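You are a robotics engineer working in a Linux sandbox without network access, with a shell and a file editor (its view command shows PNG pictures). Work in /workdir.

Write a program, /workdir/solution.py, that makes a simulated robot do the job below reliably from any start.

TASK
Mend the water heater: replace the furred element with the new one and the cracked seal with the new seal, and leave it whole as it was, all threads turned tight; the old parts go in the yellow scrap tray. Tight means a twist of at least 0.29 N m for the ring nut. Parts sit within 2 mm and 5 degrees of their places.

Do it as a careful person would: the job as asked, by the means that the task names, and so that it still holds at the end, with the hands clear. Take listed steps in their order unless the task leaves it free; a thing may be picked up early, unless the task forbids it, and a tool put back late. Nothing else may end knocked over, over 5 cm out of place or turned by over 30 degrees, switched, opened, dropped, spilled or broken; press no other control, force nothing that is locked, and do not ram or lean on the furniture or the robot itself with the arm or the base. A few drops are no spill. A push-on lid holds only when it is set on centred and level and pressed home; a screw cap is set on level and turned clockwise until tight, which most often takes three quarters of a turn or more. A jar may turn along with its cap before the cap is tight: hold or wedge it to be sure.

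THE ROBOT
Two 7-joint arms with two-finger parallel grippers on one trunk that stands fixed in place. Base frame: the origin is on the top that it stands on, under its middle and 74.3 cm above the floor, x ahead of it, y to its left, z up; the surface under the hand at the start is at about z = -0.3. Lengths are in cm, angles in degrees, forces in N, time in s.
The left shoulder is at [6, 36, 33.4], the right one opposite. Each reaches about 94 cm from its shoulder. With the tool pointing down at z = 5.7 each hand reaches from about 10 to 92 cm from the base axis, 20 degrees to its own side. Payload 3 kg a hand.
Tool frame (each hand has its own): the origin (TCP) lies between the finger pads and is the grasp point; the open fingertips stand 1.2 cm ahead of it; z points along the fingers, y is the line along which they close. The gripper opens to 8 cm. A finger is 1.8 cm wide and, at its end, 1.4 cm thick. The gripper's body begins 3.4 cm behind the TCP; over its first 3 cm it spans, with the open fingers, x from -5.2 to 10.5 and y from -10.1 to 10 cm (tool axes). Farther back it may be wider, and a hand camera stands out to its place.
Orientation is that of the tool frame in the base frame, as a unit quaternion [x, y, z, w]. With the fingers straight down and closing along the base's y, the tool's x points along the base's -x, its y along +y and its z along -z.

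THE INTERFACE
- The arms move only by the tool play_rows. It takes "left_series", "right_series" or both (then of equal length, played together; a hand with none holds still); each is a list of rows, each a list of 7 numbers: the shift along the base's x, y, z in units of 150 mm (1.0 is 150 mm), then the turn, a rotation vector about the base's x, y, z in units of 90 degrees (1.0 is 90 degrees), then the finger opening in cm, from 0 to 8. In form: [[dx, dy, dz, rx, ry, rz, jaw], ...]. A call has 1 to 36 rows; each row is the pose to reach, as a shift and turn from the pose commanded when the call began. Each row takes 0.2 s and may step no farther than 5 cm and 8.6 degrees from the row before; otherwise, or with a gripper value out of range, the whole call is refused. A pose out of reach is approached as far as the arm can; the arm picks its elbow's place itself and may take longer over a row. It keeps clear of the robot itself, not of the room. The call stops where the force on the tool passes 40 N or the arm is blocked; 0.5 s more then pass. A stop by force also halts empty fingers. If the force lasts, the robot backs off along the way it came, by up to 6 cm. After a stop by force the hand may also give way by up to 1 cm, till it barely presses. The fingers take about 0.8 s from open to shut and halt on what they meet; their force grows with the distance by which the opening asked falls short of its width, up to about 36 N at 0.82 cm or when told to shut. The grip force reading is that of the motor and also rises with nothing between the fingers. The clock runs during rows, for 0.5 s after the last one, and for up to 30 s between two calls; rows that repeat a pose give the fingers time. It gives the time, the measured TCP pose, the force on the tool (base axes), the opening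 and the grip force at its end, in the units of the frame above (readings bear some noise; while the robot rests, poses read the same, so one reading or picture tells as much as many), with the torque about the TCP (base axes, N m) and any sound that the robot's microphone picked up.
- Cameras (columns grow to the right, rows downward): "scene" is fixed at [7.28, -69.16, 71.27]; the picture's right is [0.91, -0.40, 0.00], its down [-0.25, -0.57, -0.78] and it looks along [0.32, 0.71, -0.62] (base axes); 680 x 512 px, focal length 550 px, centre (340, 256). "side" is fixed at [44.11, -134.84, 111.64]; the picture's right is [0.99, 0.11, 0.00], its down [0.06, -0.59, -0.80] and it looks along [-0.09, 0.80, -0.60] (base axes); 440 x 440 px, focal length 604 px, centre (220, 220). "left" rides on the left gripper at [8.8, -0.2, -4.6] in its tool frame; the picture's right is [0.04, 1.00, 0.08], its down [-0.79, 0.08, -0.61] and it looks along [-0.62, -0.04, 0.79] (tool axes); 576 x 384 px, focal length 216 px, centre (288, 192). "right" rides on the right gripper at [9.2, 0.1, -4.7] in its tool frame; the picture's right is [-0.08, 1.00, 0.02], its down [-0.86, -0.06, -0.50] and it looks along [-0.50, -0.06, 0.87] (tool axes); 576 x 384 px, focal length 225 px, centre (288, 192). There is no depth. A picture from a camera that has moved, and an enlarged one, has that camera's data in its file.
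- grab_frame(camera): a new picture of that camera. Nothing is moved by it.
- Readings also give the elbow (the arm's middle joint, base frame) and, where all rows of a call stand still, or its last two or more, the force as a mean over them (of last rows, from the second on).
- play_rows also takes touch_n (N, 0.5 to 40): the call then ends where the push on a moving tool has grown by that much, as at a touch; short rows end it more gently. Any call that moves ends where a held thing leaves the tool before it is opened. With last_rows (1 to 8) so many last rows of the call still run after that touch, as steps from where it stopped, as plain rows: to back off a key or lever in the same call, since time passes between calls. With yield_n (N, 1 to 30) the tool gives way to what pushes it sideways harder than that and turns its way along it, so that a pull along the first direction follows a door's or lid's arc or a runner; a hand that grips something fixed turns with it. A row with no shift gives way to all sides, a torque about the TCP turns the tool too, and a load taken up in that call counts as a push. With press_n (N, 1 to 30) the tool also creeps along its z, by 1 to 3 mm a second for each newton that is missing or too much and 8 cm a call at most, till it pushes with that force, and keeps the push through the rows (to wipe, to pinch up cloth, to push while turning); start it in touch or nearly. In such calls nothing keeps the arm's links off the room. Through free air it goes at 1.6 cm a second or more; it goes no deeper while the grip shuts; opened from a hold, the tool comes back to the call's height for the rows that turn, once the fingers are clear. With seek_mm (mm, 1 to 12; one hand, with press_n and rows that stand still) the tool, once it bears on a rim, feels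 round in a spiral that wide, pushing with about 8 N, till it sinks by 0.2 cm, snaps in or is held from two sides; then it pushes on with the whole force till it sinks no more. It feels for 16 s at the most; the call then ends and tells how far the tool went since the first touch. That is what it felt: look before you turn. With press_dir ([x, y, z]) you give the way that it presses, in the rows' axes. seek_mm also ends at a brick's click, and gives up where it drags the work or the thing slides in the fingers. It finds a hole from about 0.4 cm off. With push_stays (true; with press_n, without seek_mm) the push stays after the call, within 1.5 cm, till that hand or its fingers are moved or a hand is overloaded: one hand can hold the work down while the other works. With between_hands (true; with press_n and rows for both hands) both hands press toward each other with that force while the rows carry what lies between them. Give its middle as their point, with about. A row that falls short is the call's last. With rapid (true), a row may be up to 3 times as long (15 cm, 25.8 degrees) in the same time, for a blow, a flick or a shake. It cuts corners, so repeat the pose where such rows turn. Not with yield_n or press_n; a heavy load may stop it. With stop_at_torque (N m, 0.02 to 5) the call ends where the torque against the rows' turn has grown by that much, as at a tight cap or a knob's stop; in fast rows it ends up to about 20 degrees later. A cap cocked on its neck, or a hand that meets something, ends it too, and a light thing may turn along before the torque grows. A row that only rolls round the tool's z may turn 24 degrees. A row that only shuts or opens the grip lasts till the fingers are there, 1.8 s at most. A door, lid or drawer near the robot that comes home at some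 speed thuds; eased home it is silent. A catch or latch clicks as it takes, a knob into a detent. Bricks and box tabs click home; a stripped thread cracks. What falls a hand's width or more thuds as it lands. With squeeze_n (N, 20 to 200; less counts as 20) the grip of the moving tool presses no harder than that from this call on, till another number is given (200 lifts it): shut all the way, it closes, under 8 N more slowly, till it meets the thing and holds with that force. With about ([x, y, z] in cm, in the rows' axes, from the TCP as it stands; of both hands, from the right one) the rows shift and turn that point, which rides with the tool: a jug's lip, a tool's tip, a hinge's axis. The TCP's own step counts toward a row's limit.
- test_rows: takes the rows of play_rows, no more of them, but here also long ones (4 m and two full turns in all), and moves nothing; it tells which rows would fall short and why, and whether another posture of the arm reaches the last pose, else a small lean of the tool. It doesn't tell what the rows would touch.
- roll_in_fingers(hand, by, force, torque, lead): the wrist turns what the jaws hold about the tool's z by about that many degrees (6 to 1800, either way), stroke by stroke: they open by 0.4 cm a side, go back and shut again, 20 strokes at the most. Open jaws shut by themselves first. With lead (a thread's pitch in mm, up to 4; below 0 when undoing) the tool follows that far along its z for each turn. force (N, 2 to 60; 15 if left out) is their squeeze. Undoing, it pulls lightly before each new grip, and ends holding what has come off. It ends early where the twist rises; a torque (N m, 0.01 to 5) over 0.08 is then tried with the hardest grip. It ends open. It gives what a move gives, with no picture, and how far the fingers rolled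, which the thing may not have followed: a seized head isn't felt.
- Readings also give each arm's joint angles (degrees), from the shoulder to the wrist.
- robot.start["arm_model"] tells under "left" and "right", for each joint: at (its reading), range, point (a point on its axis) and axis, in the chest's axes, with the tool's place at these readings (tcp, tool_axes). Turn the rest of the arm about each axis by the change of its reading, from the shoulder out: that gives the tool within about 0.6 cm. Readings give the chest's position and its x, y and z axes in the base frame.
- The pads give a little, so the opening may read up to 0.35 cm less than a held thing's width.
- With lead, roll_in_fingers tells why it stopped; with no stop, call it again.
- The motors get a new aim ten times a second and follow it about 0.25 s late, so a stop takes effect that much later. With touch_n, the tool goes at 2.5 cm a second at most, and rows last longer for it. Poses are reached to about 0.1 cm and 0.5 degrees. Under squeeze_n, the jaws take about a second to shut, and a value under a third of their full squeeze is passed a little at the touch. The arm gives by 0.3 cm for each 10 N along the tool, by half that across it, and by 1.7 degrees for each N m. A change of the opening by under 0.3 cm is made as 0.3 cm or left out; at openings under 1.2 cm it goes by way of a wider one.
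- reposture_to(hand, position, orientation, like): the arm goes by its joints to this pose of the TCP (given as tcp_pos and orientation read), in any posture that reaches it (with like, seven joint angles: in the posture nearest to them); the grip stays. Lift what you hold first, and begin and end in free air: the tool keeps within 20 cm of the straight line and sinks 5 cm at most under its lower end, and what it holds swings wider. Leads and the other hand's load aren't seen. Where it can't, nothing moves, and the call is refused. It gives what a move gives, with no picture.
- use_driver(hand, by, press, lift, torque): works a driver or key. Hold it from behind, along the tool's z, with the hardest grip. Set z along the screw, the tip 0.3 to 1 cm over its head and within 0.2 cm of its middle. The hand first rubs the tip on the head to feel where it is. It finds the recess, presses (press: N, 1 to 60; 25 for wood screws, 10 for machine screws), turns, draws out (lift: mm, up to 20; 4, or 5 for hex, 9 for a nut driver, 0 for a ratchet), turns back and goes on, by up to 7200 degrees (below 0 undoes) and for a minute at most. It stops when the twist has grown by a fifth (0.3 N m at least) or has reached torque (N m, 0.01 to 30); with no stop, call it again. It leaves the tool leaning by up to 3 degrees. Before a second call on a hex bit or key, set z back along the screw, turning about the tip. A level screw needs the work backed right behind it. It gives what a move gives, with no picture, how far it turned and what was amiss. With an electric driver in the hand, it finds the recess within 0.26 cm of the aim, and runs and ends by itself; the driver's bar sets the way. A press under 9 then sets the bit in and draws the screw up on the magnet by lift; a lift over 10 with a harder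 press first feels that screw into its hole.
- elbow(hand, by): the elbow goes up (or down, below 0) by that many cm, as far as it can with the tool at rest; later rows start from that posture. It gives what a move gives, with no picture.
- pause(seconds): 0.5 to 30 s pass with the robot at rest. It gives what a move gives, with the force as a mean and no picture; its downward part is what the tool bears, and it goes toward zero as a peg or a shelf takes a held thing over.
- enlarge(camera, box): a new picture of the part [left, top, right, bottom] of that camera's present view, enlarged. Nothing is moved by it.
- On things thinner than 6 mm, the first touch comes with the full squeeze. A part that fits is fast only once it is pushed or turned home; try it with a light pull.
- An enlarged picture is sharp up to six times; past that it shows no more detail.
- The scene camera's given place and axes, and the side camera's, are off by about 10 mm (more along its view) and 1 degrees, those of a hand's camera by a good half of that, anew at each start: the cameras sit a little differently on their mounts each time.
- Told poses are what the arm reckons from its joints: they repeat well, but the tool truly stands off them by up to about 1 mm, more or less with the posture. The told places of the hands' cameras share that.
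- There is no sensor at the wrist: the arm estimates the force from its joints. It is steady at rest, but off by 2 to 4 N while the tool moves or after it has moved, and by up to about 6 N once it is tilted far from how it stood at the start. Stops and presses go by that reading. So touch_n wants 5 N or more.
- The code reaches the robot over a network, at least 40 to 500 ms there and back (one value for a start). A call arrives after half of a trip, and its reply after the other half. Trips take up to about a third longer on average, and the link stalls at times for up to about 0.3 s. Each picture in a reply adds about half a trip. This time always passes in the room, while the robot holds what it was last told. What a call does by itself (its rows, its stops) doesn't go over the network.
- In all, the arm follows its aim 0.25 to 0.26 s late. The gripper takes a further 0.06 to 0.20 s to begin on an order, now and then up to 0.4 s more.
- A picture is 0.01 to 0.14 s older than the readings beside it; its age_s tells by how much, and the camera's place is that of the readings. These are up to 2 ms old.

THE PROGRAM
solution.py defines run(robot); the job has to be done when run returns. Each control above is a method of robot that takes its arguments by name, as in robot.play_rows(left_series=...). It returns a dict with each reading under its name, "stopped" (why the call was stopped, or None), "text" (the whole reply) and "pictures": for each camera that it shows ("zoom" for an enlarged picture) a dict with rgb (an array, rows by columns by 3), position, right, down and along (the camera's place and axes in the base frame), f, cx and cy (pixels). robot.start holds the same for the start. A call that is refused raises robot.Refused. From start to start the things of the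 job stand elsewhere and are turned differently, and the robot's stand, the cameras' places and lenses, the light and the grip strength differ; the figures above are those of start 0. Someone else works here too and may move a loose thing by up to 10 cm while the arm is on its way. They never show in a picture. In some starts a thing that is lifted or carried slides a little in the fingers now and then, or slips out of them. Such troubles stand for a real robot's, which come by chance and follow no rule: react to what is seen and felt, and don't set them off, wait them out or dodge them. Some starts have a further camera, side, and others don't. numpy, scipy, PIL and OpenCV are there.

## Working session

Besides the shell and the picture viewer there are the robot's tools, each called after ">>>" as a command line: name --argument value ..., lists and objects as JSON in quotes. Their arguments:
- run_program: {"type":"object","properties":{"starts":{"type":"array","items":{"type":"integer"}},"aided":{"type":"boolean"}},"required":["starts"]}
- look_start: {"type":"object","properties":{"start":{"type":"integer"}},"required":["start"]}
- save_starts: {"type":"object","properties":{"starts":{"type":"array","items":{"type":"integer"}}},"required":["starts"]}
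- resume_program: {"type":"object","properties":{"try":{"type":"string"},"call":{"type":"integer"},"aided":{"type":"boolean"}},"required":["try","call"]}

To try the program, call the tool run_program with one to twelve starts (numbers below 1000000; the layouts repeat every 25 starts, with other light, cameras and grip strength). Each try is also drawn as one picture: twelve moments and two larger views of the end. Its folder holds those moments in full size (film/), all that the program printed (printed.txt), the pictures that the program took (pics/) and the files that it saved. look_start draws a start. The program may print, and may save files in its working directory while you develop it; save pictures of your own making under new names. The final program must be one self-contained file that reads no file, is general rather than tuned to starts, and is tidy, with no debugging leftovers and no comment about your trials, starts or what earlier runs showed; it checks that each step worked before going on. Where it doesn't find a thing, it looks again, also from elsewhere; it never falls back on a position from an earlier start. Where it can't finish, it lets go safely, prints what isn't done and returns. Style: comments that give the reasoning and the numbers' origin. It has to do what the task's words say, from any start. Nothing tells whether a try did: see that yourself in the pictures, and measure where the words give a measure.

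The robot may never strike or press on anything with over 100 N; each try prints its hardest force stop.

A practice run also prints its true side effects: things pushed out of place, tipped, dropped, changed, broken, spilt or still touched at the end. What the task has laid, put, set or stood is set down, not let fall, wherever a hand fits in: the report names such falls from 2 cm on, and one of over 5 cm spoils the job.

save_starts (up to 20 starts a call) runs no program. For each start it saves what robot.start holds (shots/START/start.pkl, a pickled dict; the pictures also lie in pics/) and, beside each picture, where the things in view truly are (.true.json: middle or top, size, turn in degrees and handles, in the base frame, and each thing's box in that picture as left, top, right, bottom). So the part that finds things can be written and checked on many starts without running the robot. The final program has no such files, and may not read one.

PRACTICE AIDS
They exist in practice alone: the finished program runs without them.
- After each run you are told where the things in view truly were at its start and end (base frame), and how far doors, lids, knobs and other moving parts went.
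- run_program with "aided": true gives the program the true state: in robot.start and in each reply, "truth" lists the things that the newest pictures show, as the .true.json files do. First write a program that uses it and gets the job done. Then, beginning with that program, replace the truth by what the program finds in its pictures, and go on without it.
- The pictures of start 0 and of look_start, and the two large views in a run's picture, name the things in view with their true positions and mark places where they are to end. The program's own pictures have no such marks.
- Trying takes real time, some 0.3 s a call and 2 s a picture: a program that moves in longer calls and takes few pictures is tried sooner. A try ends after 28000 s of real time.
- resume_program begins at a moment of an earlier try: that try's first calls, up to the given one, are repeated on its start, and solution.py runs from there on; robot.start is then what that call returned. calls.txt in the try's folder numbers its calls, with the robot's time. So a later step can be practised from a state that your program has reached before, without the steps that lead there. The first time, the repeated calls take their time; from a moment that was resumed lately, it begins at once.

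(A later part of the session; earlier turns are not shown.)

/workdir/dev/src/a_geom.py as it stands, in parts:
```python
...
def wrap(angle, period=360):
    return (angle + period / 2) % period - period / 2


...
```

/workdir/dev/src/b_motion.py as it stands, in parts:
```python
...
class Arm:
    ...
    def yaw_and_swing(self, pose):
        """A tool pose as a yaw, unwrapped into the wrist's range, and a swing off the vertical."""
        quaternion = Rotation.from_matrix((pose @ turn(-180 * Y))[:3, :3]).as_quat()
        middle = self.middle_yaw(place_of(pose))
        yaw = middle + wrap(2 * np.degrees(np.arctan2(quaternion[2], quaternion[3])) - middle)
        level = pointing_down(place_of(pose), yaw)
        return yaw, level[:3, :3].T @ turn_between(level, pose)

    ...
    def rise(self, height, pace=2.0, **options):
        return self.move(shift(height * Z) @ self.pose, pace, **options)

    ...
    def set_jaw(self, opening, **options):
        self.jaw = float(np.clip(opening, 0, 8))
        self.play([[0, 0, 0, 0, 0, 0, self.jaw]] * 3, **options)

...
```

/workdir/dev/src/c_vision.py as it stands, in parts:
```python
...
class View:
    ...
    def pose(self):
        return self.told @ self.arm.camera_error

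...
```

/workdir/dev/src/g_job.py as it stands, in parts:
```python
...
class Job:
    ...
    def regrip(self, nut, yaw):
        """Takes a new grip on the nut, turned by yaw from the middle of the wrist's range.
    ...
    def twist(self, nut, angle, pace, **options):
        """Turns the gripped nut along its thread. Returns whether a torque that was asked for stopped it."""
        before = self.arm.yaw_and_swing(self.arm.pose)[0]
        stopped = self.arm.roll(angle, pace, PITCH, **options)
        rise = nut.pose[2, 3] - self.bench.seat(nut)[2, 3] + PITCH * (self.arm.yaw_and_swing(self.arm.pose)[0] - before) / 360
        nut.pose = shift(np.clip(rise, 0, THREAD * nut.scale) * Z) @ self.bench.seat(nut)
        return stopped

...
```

```bash
cd /workdir && cat dev/src/f_pilot.py dev/src/dev_head.py dev/src/dev_tail.py dev/build.py; cat /tmp/count.py /tmp/all.py
```

```text
# ----------------------------------------------------------------------------
# Getting about. One arm works at a time, with the other raised out of its way.
# ----------------------------------------------------------------------------

# A way to grip a part or to set it down: the poses that the tool and the part then have.
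Choice = namedtuple('Choice', 'cost arm tool place label')


class Pilot:
    """Chooses where a hand can work without touching anything, and takes it there."""

    def __init__(self, robot, bench):
        self.bench = bench
        self.arms = [Arm(robot, 'right'), Arm(robot, 'left')]
        self.load, self.in_hand = None, None  # the part that the hand holds, and its pose in the tool frame

    def use(self, arm):
        """Makes an arm the working one. The other points ahead, above the working wrist's highest reach."""
        for other in self.arms:
            if other is not arm and not other.parked:
                other.rise(max(0, 42 - other.pose[2, 3]), pace=4)
                other.move(pointing_down(other.shoulder + (40, 0, 50), tilt=-70), pace=4)
                other.parked = True
        self.arm = arm

    def obstacles(self, arm, without):
        """The bench, all on it, and the shoulders: the working one swings about, the idle one lies across."""
        shoulders = [(Solid.drum(13, -12, 12) if other is arm else Solid.box((-7, -12.5, -12), (7, 12.5, 27)))
                     .at(shift(other.shoulder)) for other in self.arms]
        return [Solid([Z], [self.bench.level])] + self.bench.solids(without) + shoulders

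    def crowding(self, part, choice, forearm, solids):
        """What it costs to work so near to things; infinite where the hand would touch one."""
        arm, tool = choice.arm, choice.tool
        middle = carry(choice.place, part.middle * Z)
        fingers = carry(tool, arm.finger_points(part.OPENING))
        groups = [carry(tool, arm.body_points), fingers, fingers + 0.7 * Z, forearm,
                  np.linspace(place_of(tool @ arm.mount) + CLOSE * Z, middle + Z, 30),
                  np.r_[np.linspace(middle - 15 * Z, middle + 15 * Z, 120),
                        np.linspace(place_of(choice.place), 2 * middle - place_of(choice.place), 40)]]
        distances = np.array([solid.distance(np.concatenate(groups)) for solid in solids])
        starts = np.cumsum([0] + [len(group) for group in groups[:-1]])
        body, tips, flanks, links, sight, core = np.minimum.reduceat(distances, starts, axis=1).T
        # The part and what it rests on are measured to a millimetre, the rest only to about half a centimetre.
        apart = core > 0
        if min(body.min(), tips.min()) < 0.1 or body[apart].min() < 0.6 or links.min() < 6:
            return np.inf
        return (3 * max(0, 3 - body[apart].min()) ** 2 + 20 * max(0, 0.9 - flanks[apart].min()) ** 2
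                + 15 * (sight[apart].min() < 0))

    def rank(self, part, choices):
        """Yields the choices that are in reach and clear, the best first."""
        queue = []
        for arm in self.arms:
            own = [choice for choice in choices if choice.arm is arm]
            if not own:
                continue
            solids = self.obstacles(arm, part if isinstance(part, Seal) else self.load)  # a finger goes inside a seal
            for choice, joints, points, spare in zip(own, *arm.postures([choice.tool for choice in own])):
                roll = abs(joints[6] - arm.joint_ranges[6].mean())
                if spare > 2 and roll < 135:  # the controller's own choice of elbow takes up to 30 degrees of roll
                    strain = 0.5 * max(0, 20 - spare) + roll / 100 + 3 * (arm is not self.arm)
                    forearm = np.linspace(points[3], points[5], 6)
                    queue.append((choice.cost + strain, len(queue), choice, (forearm, solids)))
        heapq.heapify(queue)
        while queue:  # clearances take time, so they are worked out only for choices that come to the top
            cost, order, choice, unchecked = heapq.heappop(queue)
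            if unchecked:
                heapq.heappush(queue, (cost + self.crowding(part, choice, *unchecked), order, choice, None))
            elif cost < np.inf:
                yield choice._replace(cost=cost)

    def placings(self, part, arm, in_hand, places):
        """Yields the ways for an arm that holds a part so to set it on one of the places, the best first."""
        grip = np.linalg.inv(in_hand)
        choices = [Choice(cost, arm, place @ grip, place, None) for cost, place in places]
        return self.rank(part, [choice for choice in choices if lean(choice.tool) > 105])

    def pickings(self, part, places):
        """Yields the ways to grip a part from which the same hand can set it on one of the places."""
        choices = [Choice(cost, arm, tool, part.pose, label) for cost, label, tool in part.grasps() for arm in self.arms]
        leads_there = {}
        for choice in self.rank(part, choices):
            key = choice.arm, choice.label
            if key not in leads_there:
                in_hand = np.linalg.inv(choice.tool) @ part.pose
                leads_there[key] = any(self.placings(part, choice.arm, in_hand, places))
            if leads_there[key]:
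                yield choice

    def route(self, goal):
        """Poses that lead straight up, across at the lowest height that clears everything, and straight down."""
        arm = self.arm
        if length((goal - arm.pose)[:2, 3]) < 2 and length(turn_between(arm.pose, goal)) < 10:
            return arm.path(arm.pose, goal, 2.5)
        solids = self.obstacles(arm, self.load)
        points = np.r_[arm.body_points, arm.finger_points(arm.jaw)]
        if self.load:
            points = np.r_[points, carry(self.in_hand, self.load.hull)]
        hang = max(pose[2, 3] - carry(pose, points)[:, 2].min() for pose in (arm.pose, goal))
        routes = []
        # From the height of a standing element, which someone may have moved into the way, to over the leaflet.
        for height in self.bench.level + hang + np.arange(14.5, 36, 3):
            first, last = (shift(max(0, height - pose[2, 3]) * Z) @ pose for pose in (arm.pose, goal))
            across = arm.path(first, last, 2.5 if self.load else 4)
            swept = np.concatenate([carry(pose, points) for pose in across[::2]])
            room = min(2.0, *(solid.distance(swept).min() for solid in solids))
            routes.append((room - height / 100, arm.path(arm.pose, first, 2.5) + across + arm.path(last, goal, 2.5)))
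            if room == 2.0:
                break
        if room < 2: DBG('   route room', round(room, 1))  # DEV
        return max(routes, key=lambda route: route[0])[1]

    def travel(self, goal):
        self.arm.follow(self.route(goal))

    def hover_over(self, tool, height):
        """Goes to a height over a tool pose, if the robot agrees that it can get there and down."""
        above = shift(height * Z) @ tool
        route = self.route(above)
        possible = self.arm.can_follow(route + self.arm.path(above, tool, 3))
        if possible:
            self.arm.follow(route)
        return possible


# ----------------------------------------------------------------------------
# Finding things
# ----------------------------------------------------------------------------

# Places of the right hand's camera, and yaws of its tool, from which it overlooks all that the arms
# reach; the left hand's are their mirror images. Between them the first four see every side of the
# heater and of the leaflet. The rest serve for looking again from elsewhere.
STATIONS = [((26, -16, 55), 0), ((26, 12, 55), 0), ((41, 14, 58), 180), ((54, -10, 52), 180),
            ((44, -30, 46), 120), ((40, 0, 46), 90), ((38, 18, 46), 30), ((22, 0, 42), 0)]


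class Scout:
    """Finds things with the working hand's camera, and keeps what is known of the bench up to date."""

    def __init__(self, pilot, bench):
        self.pilot, self.bench = pilot, bench

    def overlook(self, place, yaw):
        """A whole picture from a station. The camera looks 15 degrees off the vertical, away from the fingers."""
        arm = self.pilot.arm
        side = -np.sign(arm.shoulder[1])
        tool = pointing_down((0, 0, 0), side * yaw, lean(arm.mount) - 15)
        self.pilot.travel(shift(np.multiply(place, (1, side, 1)) - place_of(tool @ arm.mount)) @ tool)
        return look(arm)

    def explore(self):
        """The first look round. The heater comes first, since it serves to calibrate the camera."""
        bench, views = self.bench, []
        self.pilot.use(self.pilot.arm)
        self.pilot.arm.rise(max(0, 42 - self.pilot.arm.pose[2, 3]))  # nothing is known yet, so keep well above it all
        for station in STATIONS:
            views.append(self.overlook(*station))
            if len(views) >= 4 and self.find_heater(views[-4:]):
                break
        else:
            raise GiveUp('the heater is nowhere to be seen')
        for thing in (bench.leaflet, bench.wall):
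            self.find(thing, views)
        self.calibrate()
        self.survey(bench.loose_things(), views[1:4])

    def find_heater(self, views):
        heater, arm = self.bench.heater, self.pilot.arm
        poses, reach = next(self.bench.haunts(heater))
        fits = [self.fit_heater(pose, views, 1.5) for pose in sweep(heater.shape, poses, views, reach, heater.step)[:10]]
        sighting, camera_error = max(fits, key=lambda each: each[0].shares.mean())
        DBG('  heater', np.round([each[0].shares.mean() for each in fits], 2))  # DEV
        if sighting.shares.mean() > SEEN:
            heater.accept(sighting)
            arm.camera_error, self.bench.level = camera_error, heater.pose[2, 3]
        return heater.found

    def fit_heater(self, pose, views, reach):
        """Fits the heater's pose and size, and how the camera truly sits: about 0.5 cm and 0.5 degrees off."""
        def guess(numbers):
            camera_error = self.pilot.arm.camera_error @ shift(numbers[7:10]) @ turn(numbers[10:])
            return nudged(pose, numbers), self.bench.heater.size * (1 + numbers[6]), camera_error

        def to_cameras(numbers):
            better, size, camera_error = guess(numbers)
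            return np.linalg.inv([view.told @ camera_error for view in views]) @ better @ grown(size)

        spreads = (1, 1, 0.6, 0, 0, 5, 0.04, 0.4, 0.4, 0.7, 0.5, 0.5, 0.5)
        numbers, shares = fit(self.bench.heater_shape(), views, to_cameras, spreads, np.geomspace(reach, 0.1, 12))
        better, size, camera_error = guess(numbers)
        return Sighting(better, size, shares), camera_error

    def calibrate(self):
        """Looks at the heater from all round. It is bolted down, so the views agree on it only once
        the camera's seat is known. They come nearer as its place grows surer."""
        bench, arm, views = self.bench, self.pilot.arm, []
        for yaw, tilt, height in ((70, 10, 20), (-10, 25, 12), (120, 0, 7), (40, 0, 12), (-60, 0, 6),
                                  (-100, 20, 20), (-130, -10, 9)):
            neck = carry(bench.heater.frame, SEAL_SEAT * Z)
            self.pilot.travel(pointing_down(neck + height * Z, arm.middle_yaw(neck) + np.sign(arm.easy_yaw) * yaw, tilt))
            views.append(look(arm, bench.heater_shape(), bench.heater.frame))
            if len(views) > 1:
                sighting, arm.camera_error = self.fit_heater(bench.heater.pose, views, 1.2)
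                bench.heater.accept(sighting)
        if sighting.shares.mean() < SEEN:
            raise Setback('the views of the heater do not agree')
        arm.calibrated, bench.level = True, bench.heater.pose[2, 3]
        if not bench.parts:
            bench.stock()
            bench.old_element.find_pins(views)

    def survey(self, things, views=()):
        """Goes round the stations till each thing has been seen where it was or, once there are
        four views to search, found anew."""
        views, missing = list(views), list(things)
        for station in STATIONS:
            views.append(self.overlook(*station))
            missing = [thing for thing in missing if not (thing.found and thing.shows_in(views[-1]))]
            DBG('  survey', len(views), [thing.name for thing in missing])  # DEV
            if len(views) >= 4:
                for thing in missing:
                    thing.found = False
                missing = [thing for thing in missing if not self.find(thing, views[-4:])]
            if not missing:
                return

    def find(self, thing, views):
        """Searches the views for a thing, away from all that is already found."""
        for poses, reach in self.bench.haunts(thing):
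            taken = self.bench.solids(without=thing) if reach > 2 else []
            frames = sweep(thing.shape, [pose @ grown(thing.size) for pose in poses], views, reach, thing.step, taken)
            sightings = [thing.measure(frame @ grown(1 / thing.size), views, 2.5 * thing.step) for frame in frames[:8]]
            sightings.sort(key=lambda sighting: -mostly(sighting.shares))
            DBG('  find', thing.name, reach, [(round(mostly(s.shares), 2), np.round(place_of(s.pose)).tolist()) for s in sightings[:3]])  # DEV
            for sighting in sightings[:2]:
                if not isinstance(thing, Part):
                    if mostly(sighting.shares) > SEEN:
                        thing.accept(sighting)
                elif mostly(sighting.shares) > LIKELY:  # it is small, so it takes an enlarged picture to be sure
                    thing.locate(views + [self.bench.close_up(self.pilot.arm, thing, sighting.pose)], [sighting.pose])
                    # The heater's bare neck looks like a seal that has sunk into it.
                    thing.found = thing.found and thing.pose[2, 3] > poses[0][2, 3] - 0.8
                if thing.found:
                    return True
        return False
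import pickle, sys, time, traceback
DATA = []; TRUTH = {}; STATE = {'t': 0, 'all': False, 'n': 0}
def DBG(*a): print('[%.0f %.0f]' % (STATE['t'], time.process_time()), *a)
def LOG(arm, rows, options, reply):
    odd = [l for l in reply['text'].split('\n') if 'reach' in l or 'sound' in l or 'heard' in l]
    if options or odd or reply['stopped'] or STATE['all']:
        DBG('     ', arm.name[0], reply[arm.name + '_tcp_pos'], 'F', reply[arm.name + '_force'], 'T', arm.twist, 'gap', arm.gap, reply[arm.name + '_finger_force'], np.round(arm.joints).astype(int), list(options.values()), (reply['stopped'] or '').split('): ')[-1][:22], odd or '', np.round(np.array(rows[-1][:3]) * 15, 2) if STATE['all'] else '')
def SNAP(view, picture):
    if 'on' not in STATE: return
    small = {k: v for k, v in picture.items() if k != 'rgb'}; small['jpg'] = cv2.imencode('.jpg', np.asarray(picture['rgb'])[:, :, ::-1], [cv2.IMWRITE_JPEG_QUALITY, 97])[1]
    DATA.append(dict(tag='t%.0f' % STATE['t'], hand=view.arm.name, pic=small, tool=view.arm.pose.copy(), gap=view.arm.gap, T=dict(TRUTH), E=view.arm.camera_error.copy(), fits=[]))
def CHECK(thing, sighting, note=''):
    if 'on' not in STATE: return
    if DATA: DATA[-1]['fits'].append((thing.name, sighting.pose @ grown(sighting.size)))
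    t = TRUTH.get({'heater': 'home', 'scrap tray': 'yellow scrap tray'}.get(thing.name, thing.name)); err = ''
    if t:
        c = carry(sighting.pose, np.array([9.8 * sighting.size[0], 0, 0]) if thing.name == 'leaflet' else (11.8 * sighting.size[0] if thing.name == 'heater' else thing.middle) * Z)
        err = 'ERR %s tilt %s dyaw %.1f' % (np.round(c - t.get('centre', t.get('top')), 2), t.get('tilt'), wrap(heading(sighting.pose[:3, 0]) - t['yaw'] - 90, 180))
    DBG('  saw#%d' % (len(DATA) - 1), thing.name, note, np.round(place_of(sighting.pose), 2), 'lean %.1f yaw %.1f' % (lean(sighting.pose), heading(sighting.pose[:3, 0])), 's %.3f' % sighting.size[0], np.round(sighting.shares, 2), err)
class Spy:
    def __init__(s, robot):
        s.robot, s.start, s.Refused = robot, robot.start, robot.Refused; s.note(robot.start)
        if not all(n in s.start.get('pictures', {}) for n in ('left', 'right')):
            s.start = dict(s.start); s.start['pictures'] = {n: robot.grab_frame(camera=n)['pictures'][n] for n in ('left', 'right')}
    def note(s, r):
        STATE['t'] = r.get('time', STATE['t'])
        for t in r.get('truth') or []:
            if 'centre' in t or 'top' in t and 'tray' in t['name']: TRUTH[t['name']] = t
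            if t['name'] == 'ring nut' and 'centre' in t: TRUTH.setdefault('home', t)
        return r
    def __getattr__(s, name):
        def call(**kw): STATE['n'] += 1; return s.note(getattr(s.robot, name)(**kw))
        return call
def ALL(job): b = job.bench; return [b.heater, b.leaflet, b.wall, b.tray, b.stand] + b.parts
def CHECKPOINT(job, name):
    if 'on' not in STATE or not job.bench.parts: return
    pickle.dump(dict(step=name, things={t.name: (t.pose, t.size, t.found) for t in ALL(job)}, stack=[t.name for t in job.bench.stack], level=job.bench.level, pin=job.pin_yaw, scale=job.bench.nut.scale, arm=job.arm.name, load=job.pilot.load and job.pilot.load.name, in_hand=job.pilot.in_hand, truth=dict(TRUTH),
        arms={a.name: dict(camera_error=a.camera_error, calibrated=a.calibrated, parked=a.parked, jaw=a.jaw) for a in job.pilot.arms}), open('ck_%d.pkl' % STATE['n'], 'wb'))
def RESTORE(job, blob, n):
    c = pickle.loads(blob); b = job.bench; STATE['step'] = c['step']; STATE['n'] = n; TRUTH.update(c['truth'])
    b.heater.pose, b.heater.size = np.eye(4), np.full(3, c['scale']); b.stock(); by = {t.name: t for t in ALL(job)}
    for k, v in c['things'].items(): by[k].pose, by[k].size, by[k].found = v
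    b.stack = [by[k] for k in c['stack']]; b.level = c['level']; job.pin_yaw = c['pin']; job.pilot.load = by.get(c['load']); job.pilot.in_hand = c['in_hand']
    for a in job.pilot.arms:
        a.__dict__.update(c['arms'][a.name])
        if a.name == c['arm']: job.pilot.arm = a


def run(robot):
    out = sys.stdout; sys.stdout = open('log.txt', 'w', buffering=1); STATE['on'] = 1; np.set_printoptions(suppress=True, linewidth=250, legacy='1.25')
    try: job = Job(Spy(robot)); CK and RESTORE(job, *CK); PATCH(job); job.run()
    except Exception: print('CRASH', traceback.format_exc()); print('CRASH', traceback.format_exc()[-600:], file=out)
    finally: DBG('end'); pickle.dump(DATA, open('data.pkl', 'wb')); sys.stdout.close(); sys.stdout = out
    for l in open('log.txt'):
        if l.startswith(('Trying', 'Stopped', 'The heater')) or l.endswith('] end\n'): print(l.strip()[:150])
"""build.py [final | patchfile]"""
import sys, re, subprocess
src = lambda n: open(f'/workdir/dev/src/{n}.py').read()
body = ''.join(src(n) for n in ('b_motion', 'c_vision', 'd_things', 'e_bench', 'f_pilot', 'g_job'))
if sys.argv[1:2] == ['final']:
    text = ''.join(l for l in (src('a_geom') + body).splitlines(True) if not l.rstrip().endswith('# DEV'))
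else:
    text = src('a_geom') + src('dev_head') + body + '\ndef PATCH(job): pass\n' + 'CK = None\n' + ''.join('CK = (%r, %s)\n' % (open(f, 'rb').read(), re.findall(r'ck_(\d+)', f)[0]) if f.endswith('.pkl') else open(f).read() for f in sys.argv[1:]) + src('dev_tail')
open('/workdir/solution.py', 'w').write(text)
subprocess.run([sys.executable, '-B', '-c', 'import solution'], cwd='/workdir'); print(len(text.splitlines()), 'lines')
def counting(job):
    R=job.robot
    def screw_down(nut):
        arm=job.arm; S={'tot':0}
        def tw(a,p):
            y=arm.yaw_and_swing(arm.pose)[0]; n=TRUTH['ring nut']['yaw']; job.twist(nut,a,p); d=arm.yaw_and_swing(arm.pose)[0]-y; d+=wrap(TRUTH['ring nut']['yaw']-n-d); S['tot']+=d; return d
        for k in range(5): job.regrip(nut,110); tw(-205,10)
        Ts=[]
        for k in range(110):
            if k%22==0: nut.pose=shift((0,0,TRUTH['ring nut']['foot_top_z'][0]-nut.pose[2,3]))@nut.pose if k else nut.pose; job.regrip(nut,110)
            d=tw(-10,3); Ts.append(arm.twist)
            if d>-4: break
        out=[]
        for _ in range(4): arm.read(R.pause(seconds=.5)); out.append(arm.twist)
        print('Stopped', round(S['tot']), Ts[-9:], out, TRUTH['ring nut']['foot_top_z'])
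    job.screw_down=screw_down
def do(job,*steps):
    def go():
        for n,p in steps: job.persist(n, lambda: job.transfer(getattr(job.bench,n), getattr(job,p+'_places')))
        job.withdraw()
    counting(job); job.run=go
STATE['all'] = True
```

```bash
cd /workdir && cat dev/src/c_vision.py
```

```text
# ----------------------------------------------------------------------------
# Seeing. Colours change too much from bench to bench to rely on, so things are
# found and measured by laying the edges of their shapes over the pictures.
# ----------------------------------------------------------------------------

SHARP, ROUGH = 0.02, 0.08  # how far a real edge strays from its model: turned, or faceted or wound
FAINT_SLOPE = 4.0          # grey levels a pixel; grain and the mottling of the bench stay below it


class Lathe:
    """A body of revolution. Each corner of its section is (radius, height, rim, side):
    the tolerances of the rim there and of the side up to the next corner, 0 if unused."""

    CELL = 0.04  # the grain of the section's bitmap, which tells what the body hides

    def __init__(self, corners, offset=(0, 0, 0)):
        self.corners, self.offset = np.array(corners, float), np.array(offset, float)
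        cells = np.round(self.corners[:, :2] / self.CELL).astype(np.int32) + (0, 1)
        self.section = np.zeros(cells.max(axis=0)[::-1] + 2, np.uint8)
        cv2.fillPoly(self.section, [cells], 1)

    def raised(self, height):
        return Lathe(self.corners, self.offset + height * Z)

    def edges(self, eye, spacing):
        """Rows of point, tangent and tolerance along the rims and the two skylines."""
        eye = eye - self.offset
        rows = [np.zeros((0, 7))]
        for (radius, height, rim, side), (radius2, height2, _, _) in zip(self.corners, np.roll(self.corners, -1, 0)):
            if rim:
                out = spokes(max(8, int(2 * np.pi * radius / spacing)))
                rows.append(np.c_[out * radius + height * Z, np.cross(Z, out), np.full(len(out), rim)])
            if side:
                # The line of sight grazes the side where the side's normal is square to it.
                slope = (radius2 - radius) / (height2 - height)
                cosine = (radius + slope * (eye[2] - height)) / max(length(eye[:2]), 1e-6)
                for sign in (-1, 1) if abs(cosine) < 1 else ():
                    out = turn((heading(eye) + sign * np.degrees(np.arccos(cosine))) * Z)[:3, 0]
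                    rows.append(straight_edge(out * radius + height * Z, out * radius2 + height2 * Z, spacing, side))
        return np.concatenate(rows) + np.r_[self.offset, 0, 0, 0, 0]

    def hides(self, eye, points):
        steps = np.geomspace(0.25, 14, 32)[:, None, None]
        along = points - self.offset + steps * unit(eye - points)
        rows, columns = self.section.shape
        row = np.clip(np.round(along[..., 2] / self.CELL).astype(int) + 1, 0, rows - 1)
        # Two cells further out, so that a skyline is not hidden by the side it grazes.
        column = np.clip(np.round(length(along[..., :2]) / self.CELL).astype(int), 0, columns - 1)
        return (self.section[row, column] & self.section[row, np.minimum(column + 2, columns - 1)]).any(axis=0)


def straight_edge(start, end, spacing, tolerance):
    start, end = np.array(start, float), np.array(end, float)
    count = max(1, round(length(end - start) / spacing))
    shares = (np.arange(count)[:, None] + 0.5) / count
    return np.c_[start + shares * (end - start), np.tile(np.r_[unit(end - start), tolerance], (count, 1))]


class Shape:
    """What a thing shows of itself: turned bodies, chains of straight edges, and blocks that hide some."""

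    def __init__(self, lathes=(), chains=(), blocks=(), spacing=0.3, tolerance=2 * SHARP):
        self.lathes, self.blocks, self.spacing = lathes, blocks, spacing
        self.lines = [straight_edge(a, b, 2 * spacing, tolerance) for chain in chains for a, b in zip(chain, chain[1:])]

    def outline(self, eye):
        """Points, tangents and tolerances of the edges in sight of an eye, all in the shape's own frame."""
        rows = np.concatenate(self.lines + [lathe.edges(eye, self.spacing) for lathe in self.lathes])
        for lathe in self.lathes:
            rows = rows[~lathe.hides(eye, rows[:, :3])]
        for block in self.blocks:
            rows = rows[~block.hides(eye, rows[:, :3], -0.1)]
        rows = rows[length(np.cross(rows[:, 3:6], unit(eye - rows[:, :3]))) > 0.3]  # not seen end on
        return rows[:, :3], rows[:, 3:6], rows[:, 6]


class View:
    """A picture of a hand's camera, and the solids known to screen parts of it.
    Its pose follows what is learnt about the camera's seat."""

    def __init__(self, arm, picture, screens=()):
        self.arm, self.told, self.screens = arm, camera_pose(picture), screens
        self.focal = picture['f']
        self.centre = np.array([picture['cx'], picture['cy']]) - 0.5  # to array indices
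        self.image = cv2.GaussianBlur(np.float32(picture['rgb']), (0, 0), 0.9)
        self.fields = {}
        SNAP(self, picture)  # DEV
        self.free = np.zeros(self.image.shape[:2], np.uint8)
        self.free[3:-3, 3:-3] = 1
        to_camera = np.linalg.inv(arm.mount @ arm.camera_error)
        for box in arm.finger_boxes(arm.gap) + [((-2.2, -10.3, -4.5), (2.2, 10.3, -3.4))]:
            corners = self.pixels(carry(to_camera, box_points(*box, spacing=99)))
            cv2.fillConvexPoly(self.free, cv2.convexHull(np.int32(corners)), 0)

    @property
    def pose(self):
        return self.told @ self.arm.camera_error

    def pixels(self, points):
        """The picture's column and row for points in the camera's frame."""
        return self.centre + self.focal * points[..., :2] / np.maximum(points[..., 2:], 0.5)

    def at(self, layer, pixels):
        height, width = self.free.shape
        return layer[np.clip(pixels[..., 1] + 0.5, 0, height - 1).astype(np.intp),
                     np.clip(pixels[..., 0] + 0.5, 0, width - 1).astype(np.intp)]

    def edge_field(self, slack):
        """For each pixel a vector that tells how surely an edge runs within slack pixels (its length,
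        under 1) and which way (half its angle). Clutter averages out to nothing in it."""
        level = max(0, round(2 * np.log2(max(slack, 0.1))) + 1)
        if level not in self.fields:
            slope = (cv2.Sobel(self.image, cv2.CV_32F, 1, 0) + 1j * cv2.Sobel(self.image, cv2.CV_32F, 0, 1)) / 8
            field = (slope ** 2).sum(axis=2)
            field = field / (np.abs(field) + FAINT_SLOPE ** 2) * self.free
            if level:
                spread = 2 ** (level / 2 - 1)
                field = cv2.GaussianBlur(field.real, (0, 0), spread) + 1j * cv2.GaussianBlur(field.imag, (0, 0), spread)
                field *= np.hypot(1, spread / 1.8)  # an edge is a ridge about 1.8 px wide; keep its height
                field /= np.maximum(1, np.abs(field))
            self.fields[level] = np.float32(np.dstack([field.real, field.imag]))
        return self.fields[level]

    def trace(self, shape, to_camera):
        """A shape's outline: own points, the same in the camera's frame, normals in the picture, tolerances."""
        own, tangents, tolerances = shape.outline(place_of(np.linalg.inv(to_camera)))
        points = carry(to_camera, own)
        along = unit(self.pixels(carry(to_camera, own + 0.05 * tangents)) - self.pixels(points))
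        return own, points, along[:, ::-1] * (1, -1), tolerances

    def nearest_edges(self, pixels, normals, reach):
        """Looks along each normal, up to reach pixels: the offset of the likeliest edge and its strength."""
        steps = np.linspace(-1, 1, 33)
        tangents = normals[:, ::-1] * (1, -1)
        profile = 0
        for aside in (-2, 0, 2):
            spots = (pixels + aside * tangents)[:, None] + (reach[:, None] * steps)[..., None] * normals[:, None]
            profile = profile + cv2.remap(self.image, np.float32(spots), None, cv2.INTER_CUBIC,
                                          borderMode=cv2.BORDER_REPLICATE) / 3
        slope = length(profile[:, 4:] - profile[:, :-4]) / (reach[:, None] / 4)
        left, middle, right = slope[:, :-2], slope[:, 1:-1], slope[:, 2:]
        strength = middle ** 2 / (middle ** 2 + FAINT_SLOPE ** 2) * ((middle > left) & (middle >= right))
        best = np.arange(len(pixels)), np.argmax(strength * middle ** 0.3 * np.exp(-1.5 * steps[3:-3] ** 2), axis=1)
        crest = (right - left)[best] / np.maximum(2 * (2 * middle - left - right)[best], 1e-6)
        return (steps[3:-3][best[1]] + np.clip(crest, -0.5, 0.5) / 16) * reach, strength[best]


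def look(arm, shape=None, frame=None, screens=()):
    """A new picture from a hand's camera, enlarged round a shape if one is given."""
    if shape is None:
        return View(arm, arm.robot.grab_frame(camera=arm.name)['pictures'][arm.name])
    lens = arm.robot.start['pictures'][arm.name]
    whole = np.array(lens['rgb'].shape[1::-1])
    to_camera = np.linalg.inv(arm.pose @ arm.mount @ arm.camera_error) @ frame
    points = carry(to_camera, shape.outline(place_of(np.linalg.inv(to_camera)))[0])
    points = np.r_[points + (1.2, 1.2, 0), points - (1.2, 1.2, 0)]  # it may not be quite where it is thought to be
    pixels = (lens['cx'], lens['cy']) + lens['f'] * points[:, :2] / np.maximum(points[:, 2:], 1)
    half = whole / 2 * np.clip((np.ptp(pixels, axis=0) / whole).max(), 1 / 5, 0.99)  # sharp up to six times
    middle = np.clip((pixels.min(axis=0) + pixels.max(axis=0)) / 2, half, whole - half)
    box = np.r_[middle - half, middle + half].astype(int).tolist()
    return View(arm, arm.robot.enlarge(camera=arm.name, box=box)['pictures']['zoom'], screens)


def mostly(scores):
    """The mean of the views' scores, leaving out one view in three, which may be blocked."""
    return np.sort(scores, axis=0)[len(scores) // 3:].mean(axis=0)


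def match(shape, frame, views, offsets, slack):
    """For each offset of a frame, how well the shape's edges lie on the views', from 0 to 1."""
    scores = []
    for view in views:
        from_base = np.linalg.inv(view.pose)
        _, points, normals, _ = view.trace(shape, from_base @ frame)
        stride = len(points) // 100 + 1
        points, normals = points[::stride], normals[::stride]
        x, y, depth = np.float32(points.T)[:, None] + np.float32(from_base[:3, :3] @ offsets.T)[..., None]
        spread = np.float32(view.focal) / np.maximum(depth, 0.5)
        pixels = x * spread + np.float32(view.centre[0]), y * spread + np.float32(view.centre[1])
        field = cv2.remap(view.edge_field(slack * float(spread.mean())), *pixels, cv2.INTER_NEAREST)
        doubled = (normals @ (1, 1j)) ** 2
        agreement = field.reshape(len(offsets), -1) @ np.float32(np.c_[doubled.real, doubled.imag]).ravel()
        seen = cv2.remap(view.free, *pixels, cv2.INTER_NEAREST).sum(axis=1)
        scores.append(agreement / np.maximum(seen, 0.6 * len(points)))
    return mostly(scores)


def sweep(shape, frames, views, reach, step, taken=()):
    """Slides each frame over a level square, except into solids that are taken.
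    Returns each one at its best place, the best first, without near repeats."""
    ticks = np.arange(-round(reach / step), round(reach / step) + 1) * step
    square = np.array([(x, y, 0) for x in ticks for y in ticks])
    found = []
    for frame in frames:
        offsets = square
        for solid in taken:
            if solid.distance(place_of(frame)) < 1.5 * reach:
                offsets = offsets[solid.distance(place_of(frame) + offsets + 0.8 * Z) > 0]
        if len(offsets):
            scores = match(shape, frame, views, offsets, step)
            found.append((scores.max(), shift(offsets[scores.argmax()]) @ frame))
    best = []
    for _, frame in sorted(found, key=lambda entry: -entry[0])[:100]:
        if all(length((frame - other)[:3, 3]) > 2 or length((frame - other)[:3, 1]) > 0.5 for other in best):
            best.append(frame)
    return best


class Sight:
    """The points of a shape's outline in one view, each paired with the likeliest edge within reach of it."""

    def __init__(self, view, shape, to_camera, reach):
        own, points, normals, tolerances = view.trace(shape, to_camera)
        pixels, grain = view.pixels(points), np.maximum(points[:, 2], 1) / view.focal
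        tolerances = np.hypot(tolerances, 0.5 * grain)
        offsets, strengths = view.nearest_edges(pixels, normals, np.maximum((reach + tolerances) / grain, 3))
        seen = view.at(view.free, pixels) > 0
        for screen in view.screens:
            seen &= ~screen.hides(place_of(view.pose), carry(view.pose, points), -0.1)
        self.view, self.count = view, len(own)
        self.own, self.edges = own[seen], (pixels + offsets[:, None] * normals)[seen]
        self.normals = (normals * grain[:, None])[seen]
        self.strengths, self.tolerances = strengths[seen], tolerances[seen]

    def misses(self, to_camera):
        return ((self.view.pixels(carry(to_camera, self.own)) - self.edges) * self.normals).sum(axis=1)

    def share(self, to_camera):
        """A glimpse proves little, so the share is never taken of less than half the outline."""
        found = (np.abs(self.misses(to_camera)) < 2 * self.tolerances) & (self.strengths > 0.35)
        return found.sum() / max(len(found), self.count / 2)


def fit(shape, views, to_cameras, spreads, reaches):
    """Adjusts numbers, each expected within its spread of zero, till the outline lies on the edges.

    to_cameras(numbers) gives the shape's pose in each view's camera frame. Edges are sought anew within
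    each of the reaches. Returns the numbers and, for each view, the share of the outline that found its edge.
    """
    steps = np.diag(spreads)[np.nonzero(spreads)]
    amounts = np.zeros(len(steps))
    for reach in reaches:
        sights = [Sight(view, shape, to_camera, reach) for view, to_camera in zip(views, to_cameras(amounts @ steps))]

        def misses(trial):
            return np.concatenate([sight.misses(pose) for sight, pose in zip(sights, to_cameras(trial @ steps))])

        miss = misses(amounts)
        rates = np.array([misses(amounts + 0.01 * one) - miss for one in np.eye(len(steps))]).T / 0.01
        strengths = np.concatenate([sight.strengths for sight in sights])
        scale = np.hypot(np.concatenate([sight.tolerances for sight in sights]), reach / 4)
        change = np.zeros(len(steps))
        for _ in range(4):
            # Stray edges fade out; neighbouring points err alike, so about eight count as one.
            weights = strengths / scale ** 2 / (1 + ((miss + rates @ change) / scale) ** 2) / 8
            change = np.linalg.solve(rates.T * weights @ rates + np.eye(len(steps)), -rates.T * weights @ miss - amounts)
        amounts = amounts + change
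    numbers = amounts @ steps
    return numbers, np.array([sight.share(pose) for sight, pose in zip(sights, to_cameras(numbers))])


def nudged(pose, numbers, pivot=0.0):
    """The pose shifted by numbers[:3], and turned by numbers[3:6] in its own axes about a point on its z axis."""
    return shift(numbers[:3]) @ pose @ shift(pivot * Z) @ turn(numbers[3:6]) @ shift(-pivot * Z)
```

```bash
cd /workdir; for r in 043 044 045 046 047 048 050; do echo "== $r"; grep -E "^Stopped|seat |== " runs/${r}_start0/log.txt | head -14 | cut -c1-220; done; ls runs/045_start0; cat runs/045_start0/printed.txt | head
```

```text
== 043
[207 0] == old_element call 97
[249 2]   seat furred element [-0.04 -0.03 -0.  ] lean 0.3 twist -0.5
[249 2] == nut call 123
Stopped -1210 [0.01, 0.21, 0.3, 0.44, 0.66, 0.26] [0.2, 0.22, 0.2, 0.21] [10.0, 13.1]
[409 4]   seat ring nut [-0.01  0.02 -0.05] lean 0.7 twist -0.0
== 044
[248 0] == new_element call 122
[330 4]   seat new element [ 0.05  0.03 -0.05] lean 0.1 twist -0.7
[330 4] == nut call 167
Stopped -1211 [-0.19, 0.0, 0.12, 0.37, 0.52, 1.09] [0.97, 0.99, 0.99, 0.96] [10.0, 13.1]
[496 5]   seat ring nut [-0.07  0.03 -0.15] lean 0.5 twist -0.0
== 045
[362 0] == new_seal call 178
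[408 6]   seat new seal [ 0.06 -0.06  0.13] lean 1.2 twist 0.0
[408 6] == new_element call 205
[450 7]   seat new element [ 0.05 -0.02 -0.03] lean 0.6 twist -0.2
[450 7] == nut call 231
Stopped -1239 [0.0, 0.0, 0.0, -0.07, -0.06, -0.07] [-0.03, 0.0, -0.09, -0.13] [9.9, 13.1]
[616 9]   seat ring nut [-0.01  0.02 -0.17] lean 0.4 twist -0.0
== 046
[248 0] == old_seal call 122
[283 4]   seat cracked seal [-0.02  0.    0.02] lean 1.1 twist 0.0
[283 4] == new_element call 146
[366 8]   seat new element [0.02 0.01 0.08] lean 0.6 twist -0.6
[366 8] == nut call 191
Stopped -1210 [-0.04, 0.11, 0.17, 0.19, 0.59, 0.56] [0.51, 0.51, 0.47, 0.52] [10.0, 13.1]
[529 10]   seat ring nut [ 0.03  0.03 -0.02] lean 0.4 twist -0.0
== 047
[408 0] == nut call 205
Stopped -1209 [-0.06, -0.09, -0.15, -0.16, -0.18, 0.06, 0.24, 0.87, 0.68] [0.63, 0.64, 0.58, 0.64] [10.0, 13.1]
[572 2]   seat ring nut [-0.04  0.03  0.88] lean 0.6 twist -0.0
[579 2] == nut call 293
[728 4] == nut call 361
[748 4] == nut call 374
[767 4] == nut call 387
[787 4] == nut call 400
[806 5] == nut call 413
[826 5] == nut call 426
== 048
[291 0] == nut call 148
Stopped -1210 [0.05, 0.1, 0.08, 0.14, 0.06, 0.2, 0.32, 0.51, 0.76] [0.75, 0.75, 0.67, 0.69] [10.0, 13.1]
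[454 2]   seat ring nut [ 0.01 -0.01  0.97] lean 0.8 twist -0.0
[460 2] == nut call 234
[606 3] == nut call 301
[625 3] == nut call 314
[645 4] == nut call 327
[665 4] == nut call 340
[683 4] == nut call 352
[701 4] == nut call 364
== 050
[408 0] == old_element call 205
[456 2]   seat furred element [-0.   -0.01  0.03] lean 0.2 twist 0.7
[456 2] == nut call 234
Stopped -1210 [0.04, 0.02, 0.03, -0.01, 0.09, 0.25, 0.4, 0.82, 0.45] [0.28, 0.24, 0.25, 0.24] [10.0, 13.1]
[614 3]   seat ring nut [ 0.03  0.03 -0.06] lean 0.6 twist -0.0
calls.txt
ck_178.pkl
ck_205.pkl
ck_231.pkl
data.pkl
film
film.png
log.txt
pics
printed.txt
solution.py
Stopped -1239 [0.0, 0.0, 0.0, -0.07, -0.06, -0.07] [-0.03, 0.0, -0.09, -0.13] [9.9, 13.1]
[619 9] end
```

```bash
cd /workdir && cat > /tmp/fine.py <<'EOF'
def PATCH(job):
    R=job.robot
    def screw_down(nut):
        arm=job.arm; S={'tot':0,'hand':0}
        def tw(a,p):
            y=arm.yaw_and_swing(arm.pose)[0]; n=TRUTH['ring nut']['yaw']; job.twist(nut,a,p); d=arm.yaw_and_swing(arm.pose)[0]-y; S['hand']+=d; d+=wrap(TRUTH['ring nut']['yaw']-n-d); S['tot']+=d
            N,E,Z_=TRUTH['ring nut'],TRUTH['new element'],TRUTH['new seal']
            print('X hand %.0f nut %.1f T %.2f F %s z %.2f | nut %s | el %s %.1f | seal %s'%(S['hand'],S['tot'],arm.twist,arm.force,arm.pose[2,3],N['centre'],E['centre'],E['yaw'],Z_['centre'])); return d
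        print('X', TRUTH['ring nut'])
        for k in range(5): job.regrip(nut,110); tw(-205,10)
        job.regrip(nut,110); tw(-100,10)
        for k in range(3):
            job.regrip(nut,110)
            for j in range(20): tw(-10,3)
        arm.set_jaw(8); arm.rise(8)
        raise SystemExit
    job.screw_down=screw_down
EOF
python3 dev/build.py /tmp/fine.py runs/045_start0/ck_231.pkl
```

```text
1555 lines
```

>>> resume_program --try "045_start0" --call 231 --aided true

```text
start 0: the program ran to its end; ended at 448 s after 2 calls; force stops 0; side effects: the hand isn't clear of wj ht element; picture: runs/051_start0/film.png
truly, at the start (base frame, cm): new seal middle [21.3, -27.7, 0.1], turned -154.0 degrees; new element middle [24.3, -16.7, 5.7], turned 133.0 degrees; ring nut middle [34.1, 2.6, 11.6], turned -91.0 degrees; furred element middle [34.1, 2.6, 10.1], turned -91.0 degrees; yellow scrap tray top [28.9, 22.1, 0.1], turned -80.0 degrees; leaflet middle [57.1, 29.4, 13.2], turned -84.0 degrees; element stand middle [44.1, -21.7, 4.2], turned -4.0 degrees
truly, at the end (base frame, cm): new seal middle [34.2, 2.5, 11.6], turned -91.0 degrees; new element middle [34.2, 2.6, 10.1], turned 90.0 degrees; ring nut middle [55.1, -3.4, 1.3], turned 11.0 degrees; furred element middle [24.1, 21.1, 6.0], turned -79.0 degrees; cracked seal middle [31.2, 24.5, 0.5], turned 40.0 degrees; yellow scrap tray top [28.9, 22.1, 0.1], turned -80.0 degrees; yellow scrap tray middle [28.9, 22.1, 1.1], turned -80.0 degrees; element stand middle [44.1, -21.7, 4.2], turned -4.0 degrees; leaflet middle [57.1, 29.4, 13.2], turned -84.0 degrees
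CRASH Traceback (most recent call last):
  File "solution.py", line 1551, in run
    try: job = Job(Spy(robot)); CK and RESTORE(job, *CK); PATCH(job); job.run()
                                                                      ~~~~~~~^^
  File "solution.py", line 1231, in run
    del steps[:[n for n, _ in steps].index(STATE.get('step', steps[0][0]))]  # DEV
               ~~~~~~~~~~~~~~~~~~~~~~~~~~~^^^^^^^^^^^^^^^^^^^^^^^^^^^^^^^^
ValueError: 'nut' is not in list

[448 0] end
```

```bash
cd /workdir && sed -i "s/^    R=job.robot/    R=job.robot; STATE['step']='screw the ring nut on tight'/; s/raise SystemExit/raise GiveUp('x')/" /tmp/fine.py && python3 dev/build.py /tmp/fine.py runs/045_start0/ck_231.pkl
```

```text
1555 lines
```

>>> resume_program --try "045_start0" --call 231 --aided true

```text
start 0: the program ran to its end; ended at 1081 s after 313 calls; force stops 2, the hardest at 54 N; side effects: none; picture: runs/052_start0/film.png
truly, at the start (base frame, cm): new seal middle [21.3, -27.7, 0.1], turned -154.0 degrees; new element middle [24.3, -16.7, 5.7], turned 133.0 degrees; ring nut middle [34.1, 2.6, 11.6], turned -91.0 degrees; furred element middle [34.1, 2.6, 10.1], turned -91.0 degrees; yellow scrap tray top [28.9, 22.1, 0.1], turned -80.0 degrees; leaflet middle [57.1, 29.4, 13.2], turned -84.0 degrees; element stand middle [44.1, -21.7, 4.2], turned -4.0 degrees
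truly, at the end (base frame, cm): new seal middle [34.1, 2.5, 11.6], turned -94.0 degrees; new element middle [34.2, 2.6, 10.1], turned 84.0 degrees; ring nut middle [34.1, 2.6, 11.5], turned 77.0 degrees; furred element middle [24.1, 21.1, 6.0], turned -79.0 degrees; cracked seal middle [31.2, 24.5, 0.5], turned 40.0 degrees; yellow scrap tray top [28.9, 22.1, 0.1], turned -80.0 degrees; yellow scrap tray middle [28.9, 22.1, 1.1], turned -80.0 degrees; element stand middle [44.1, -21.7, 4.2], turned -4.0 degrees; leaflet middle [57.1, 29.4, 13.2], turned -84.0 degrees
Trying again to screw the ring nut on tight: stopped in row 4 (left hand): the force on the tool passed its limit at 54 N (the readings are from after
Stopped: x. Not done: screw the ring nut on tight.
[1081 4] end
```

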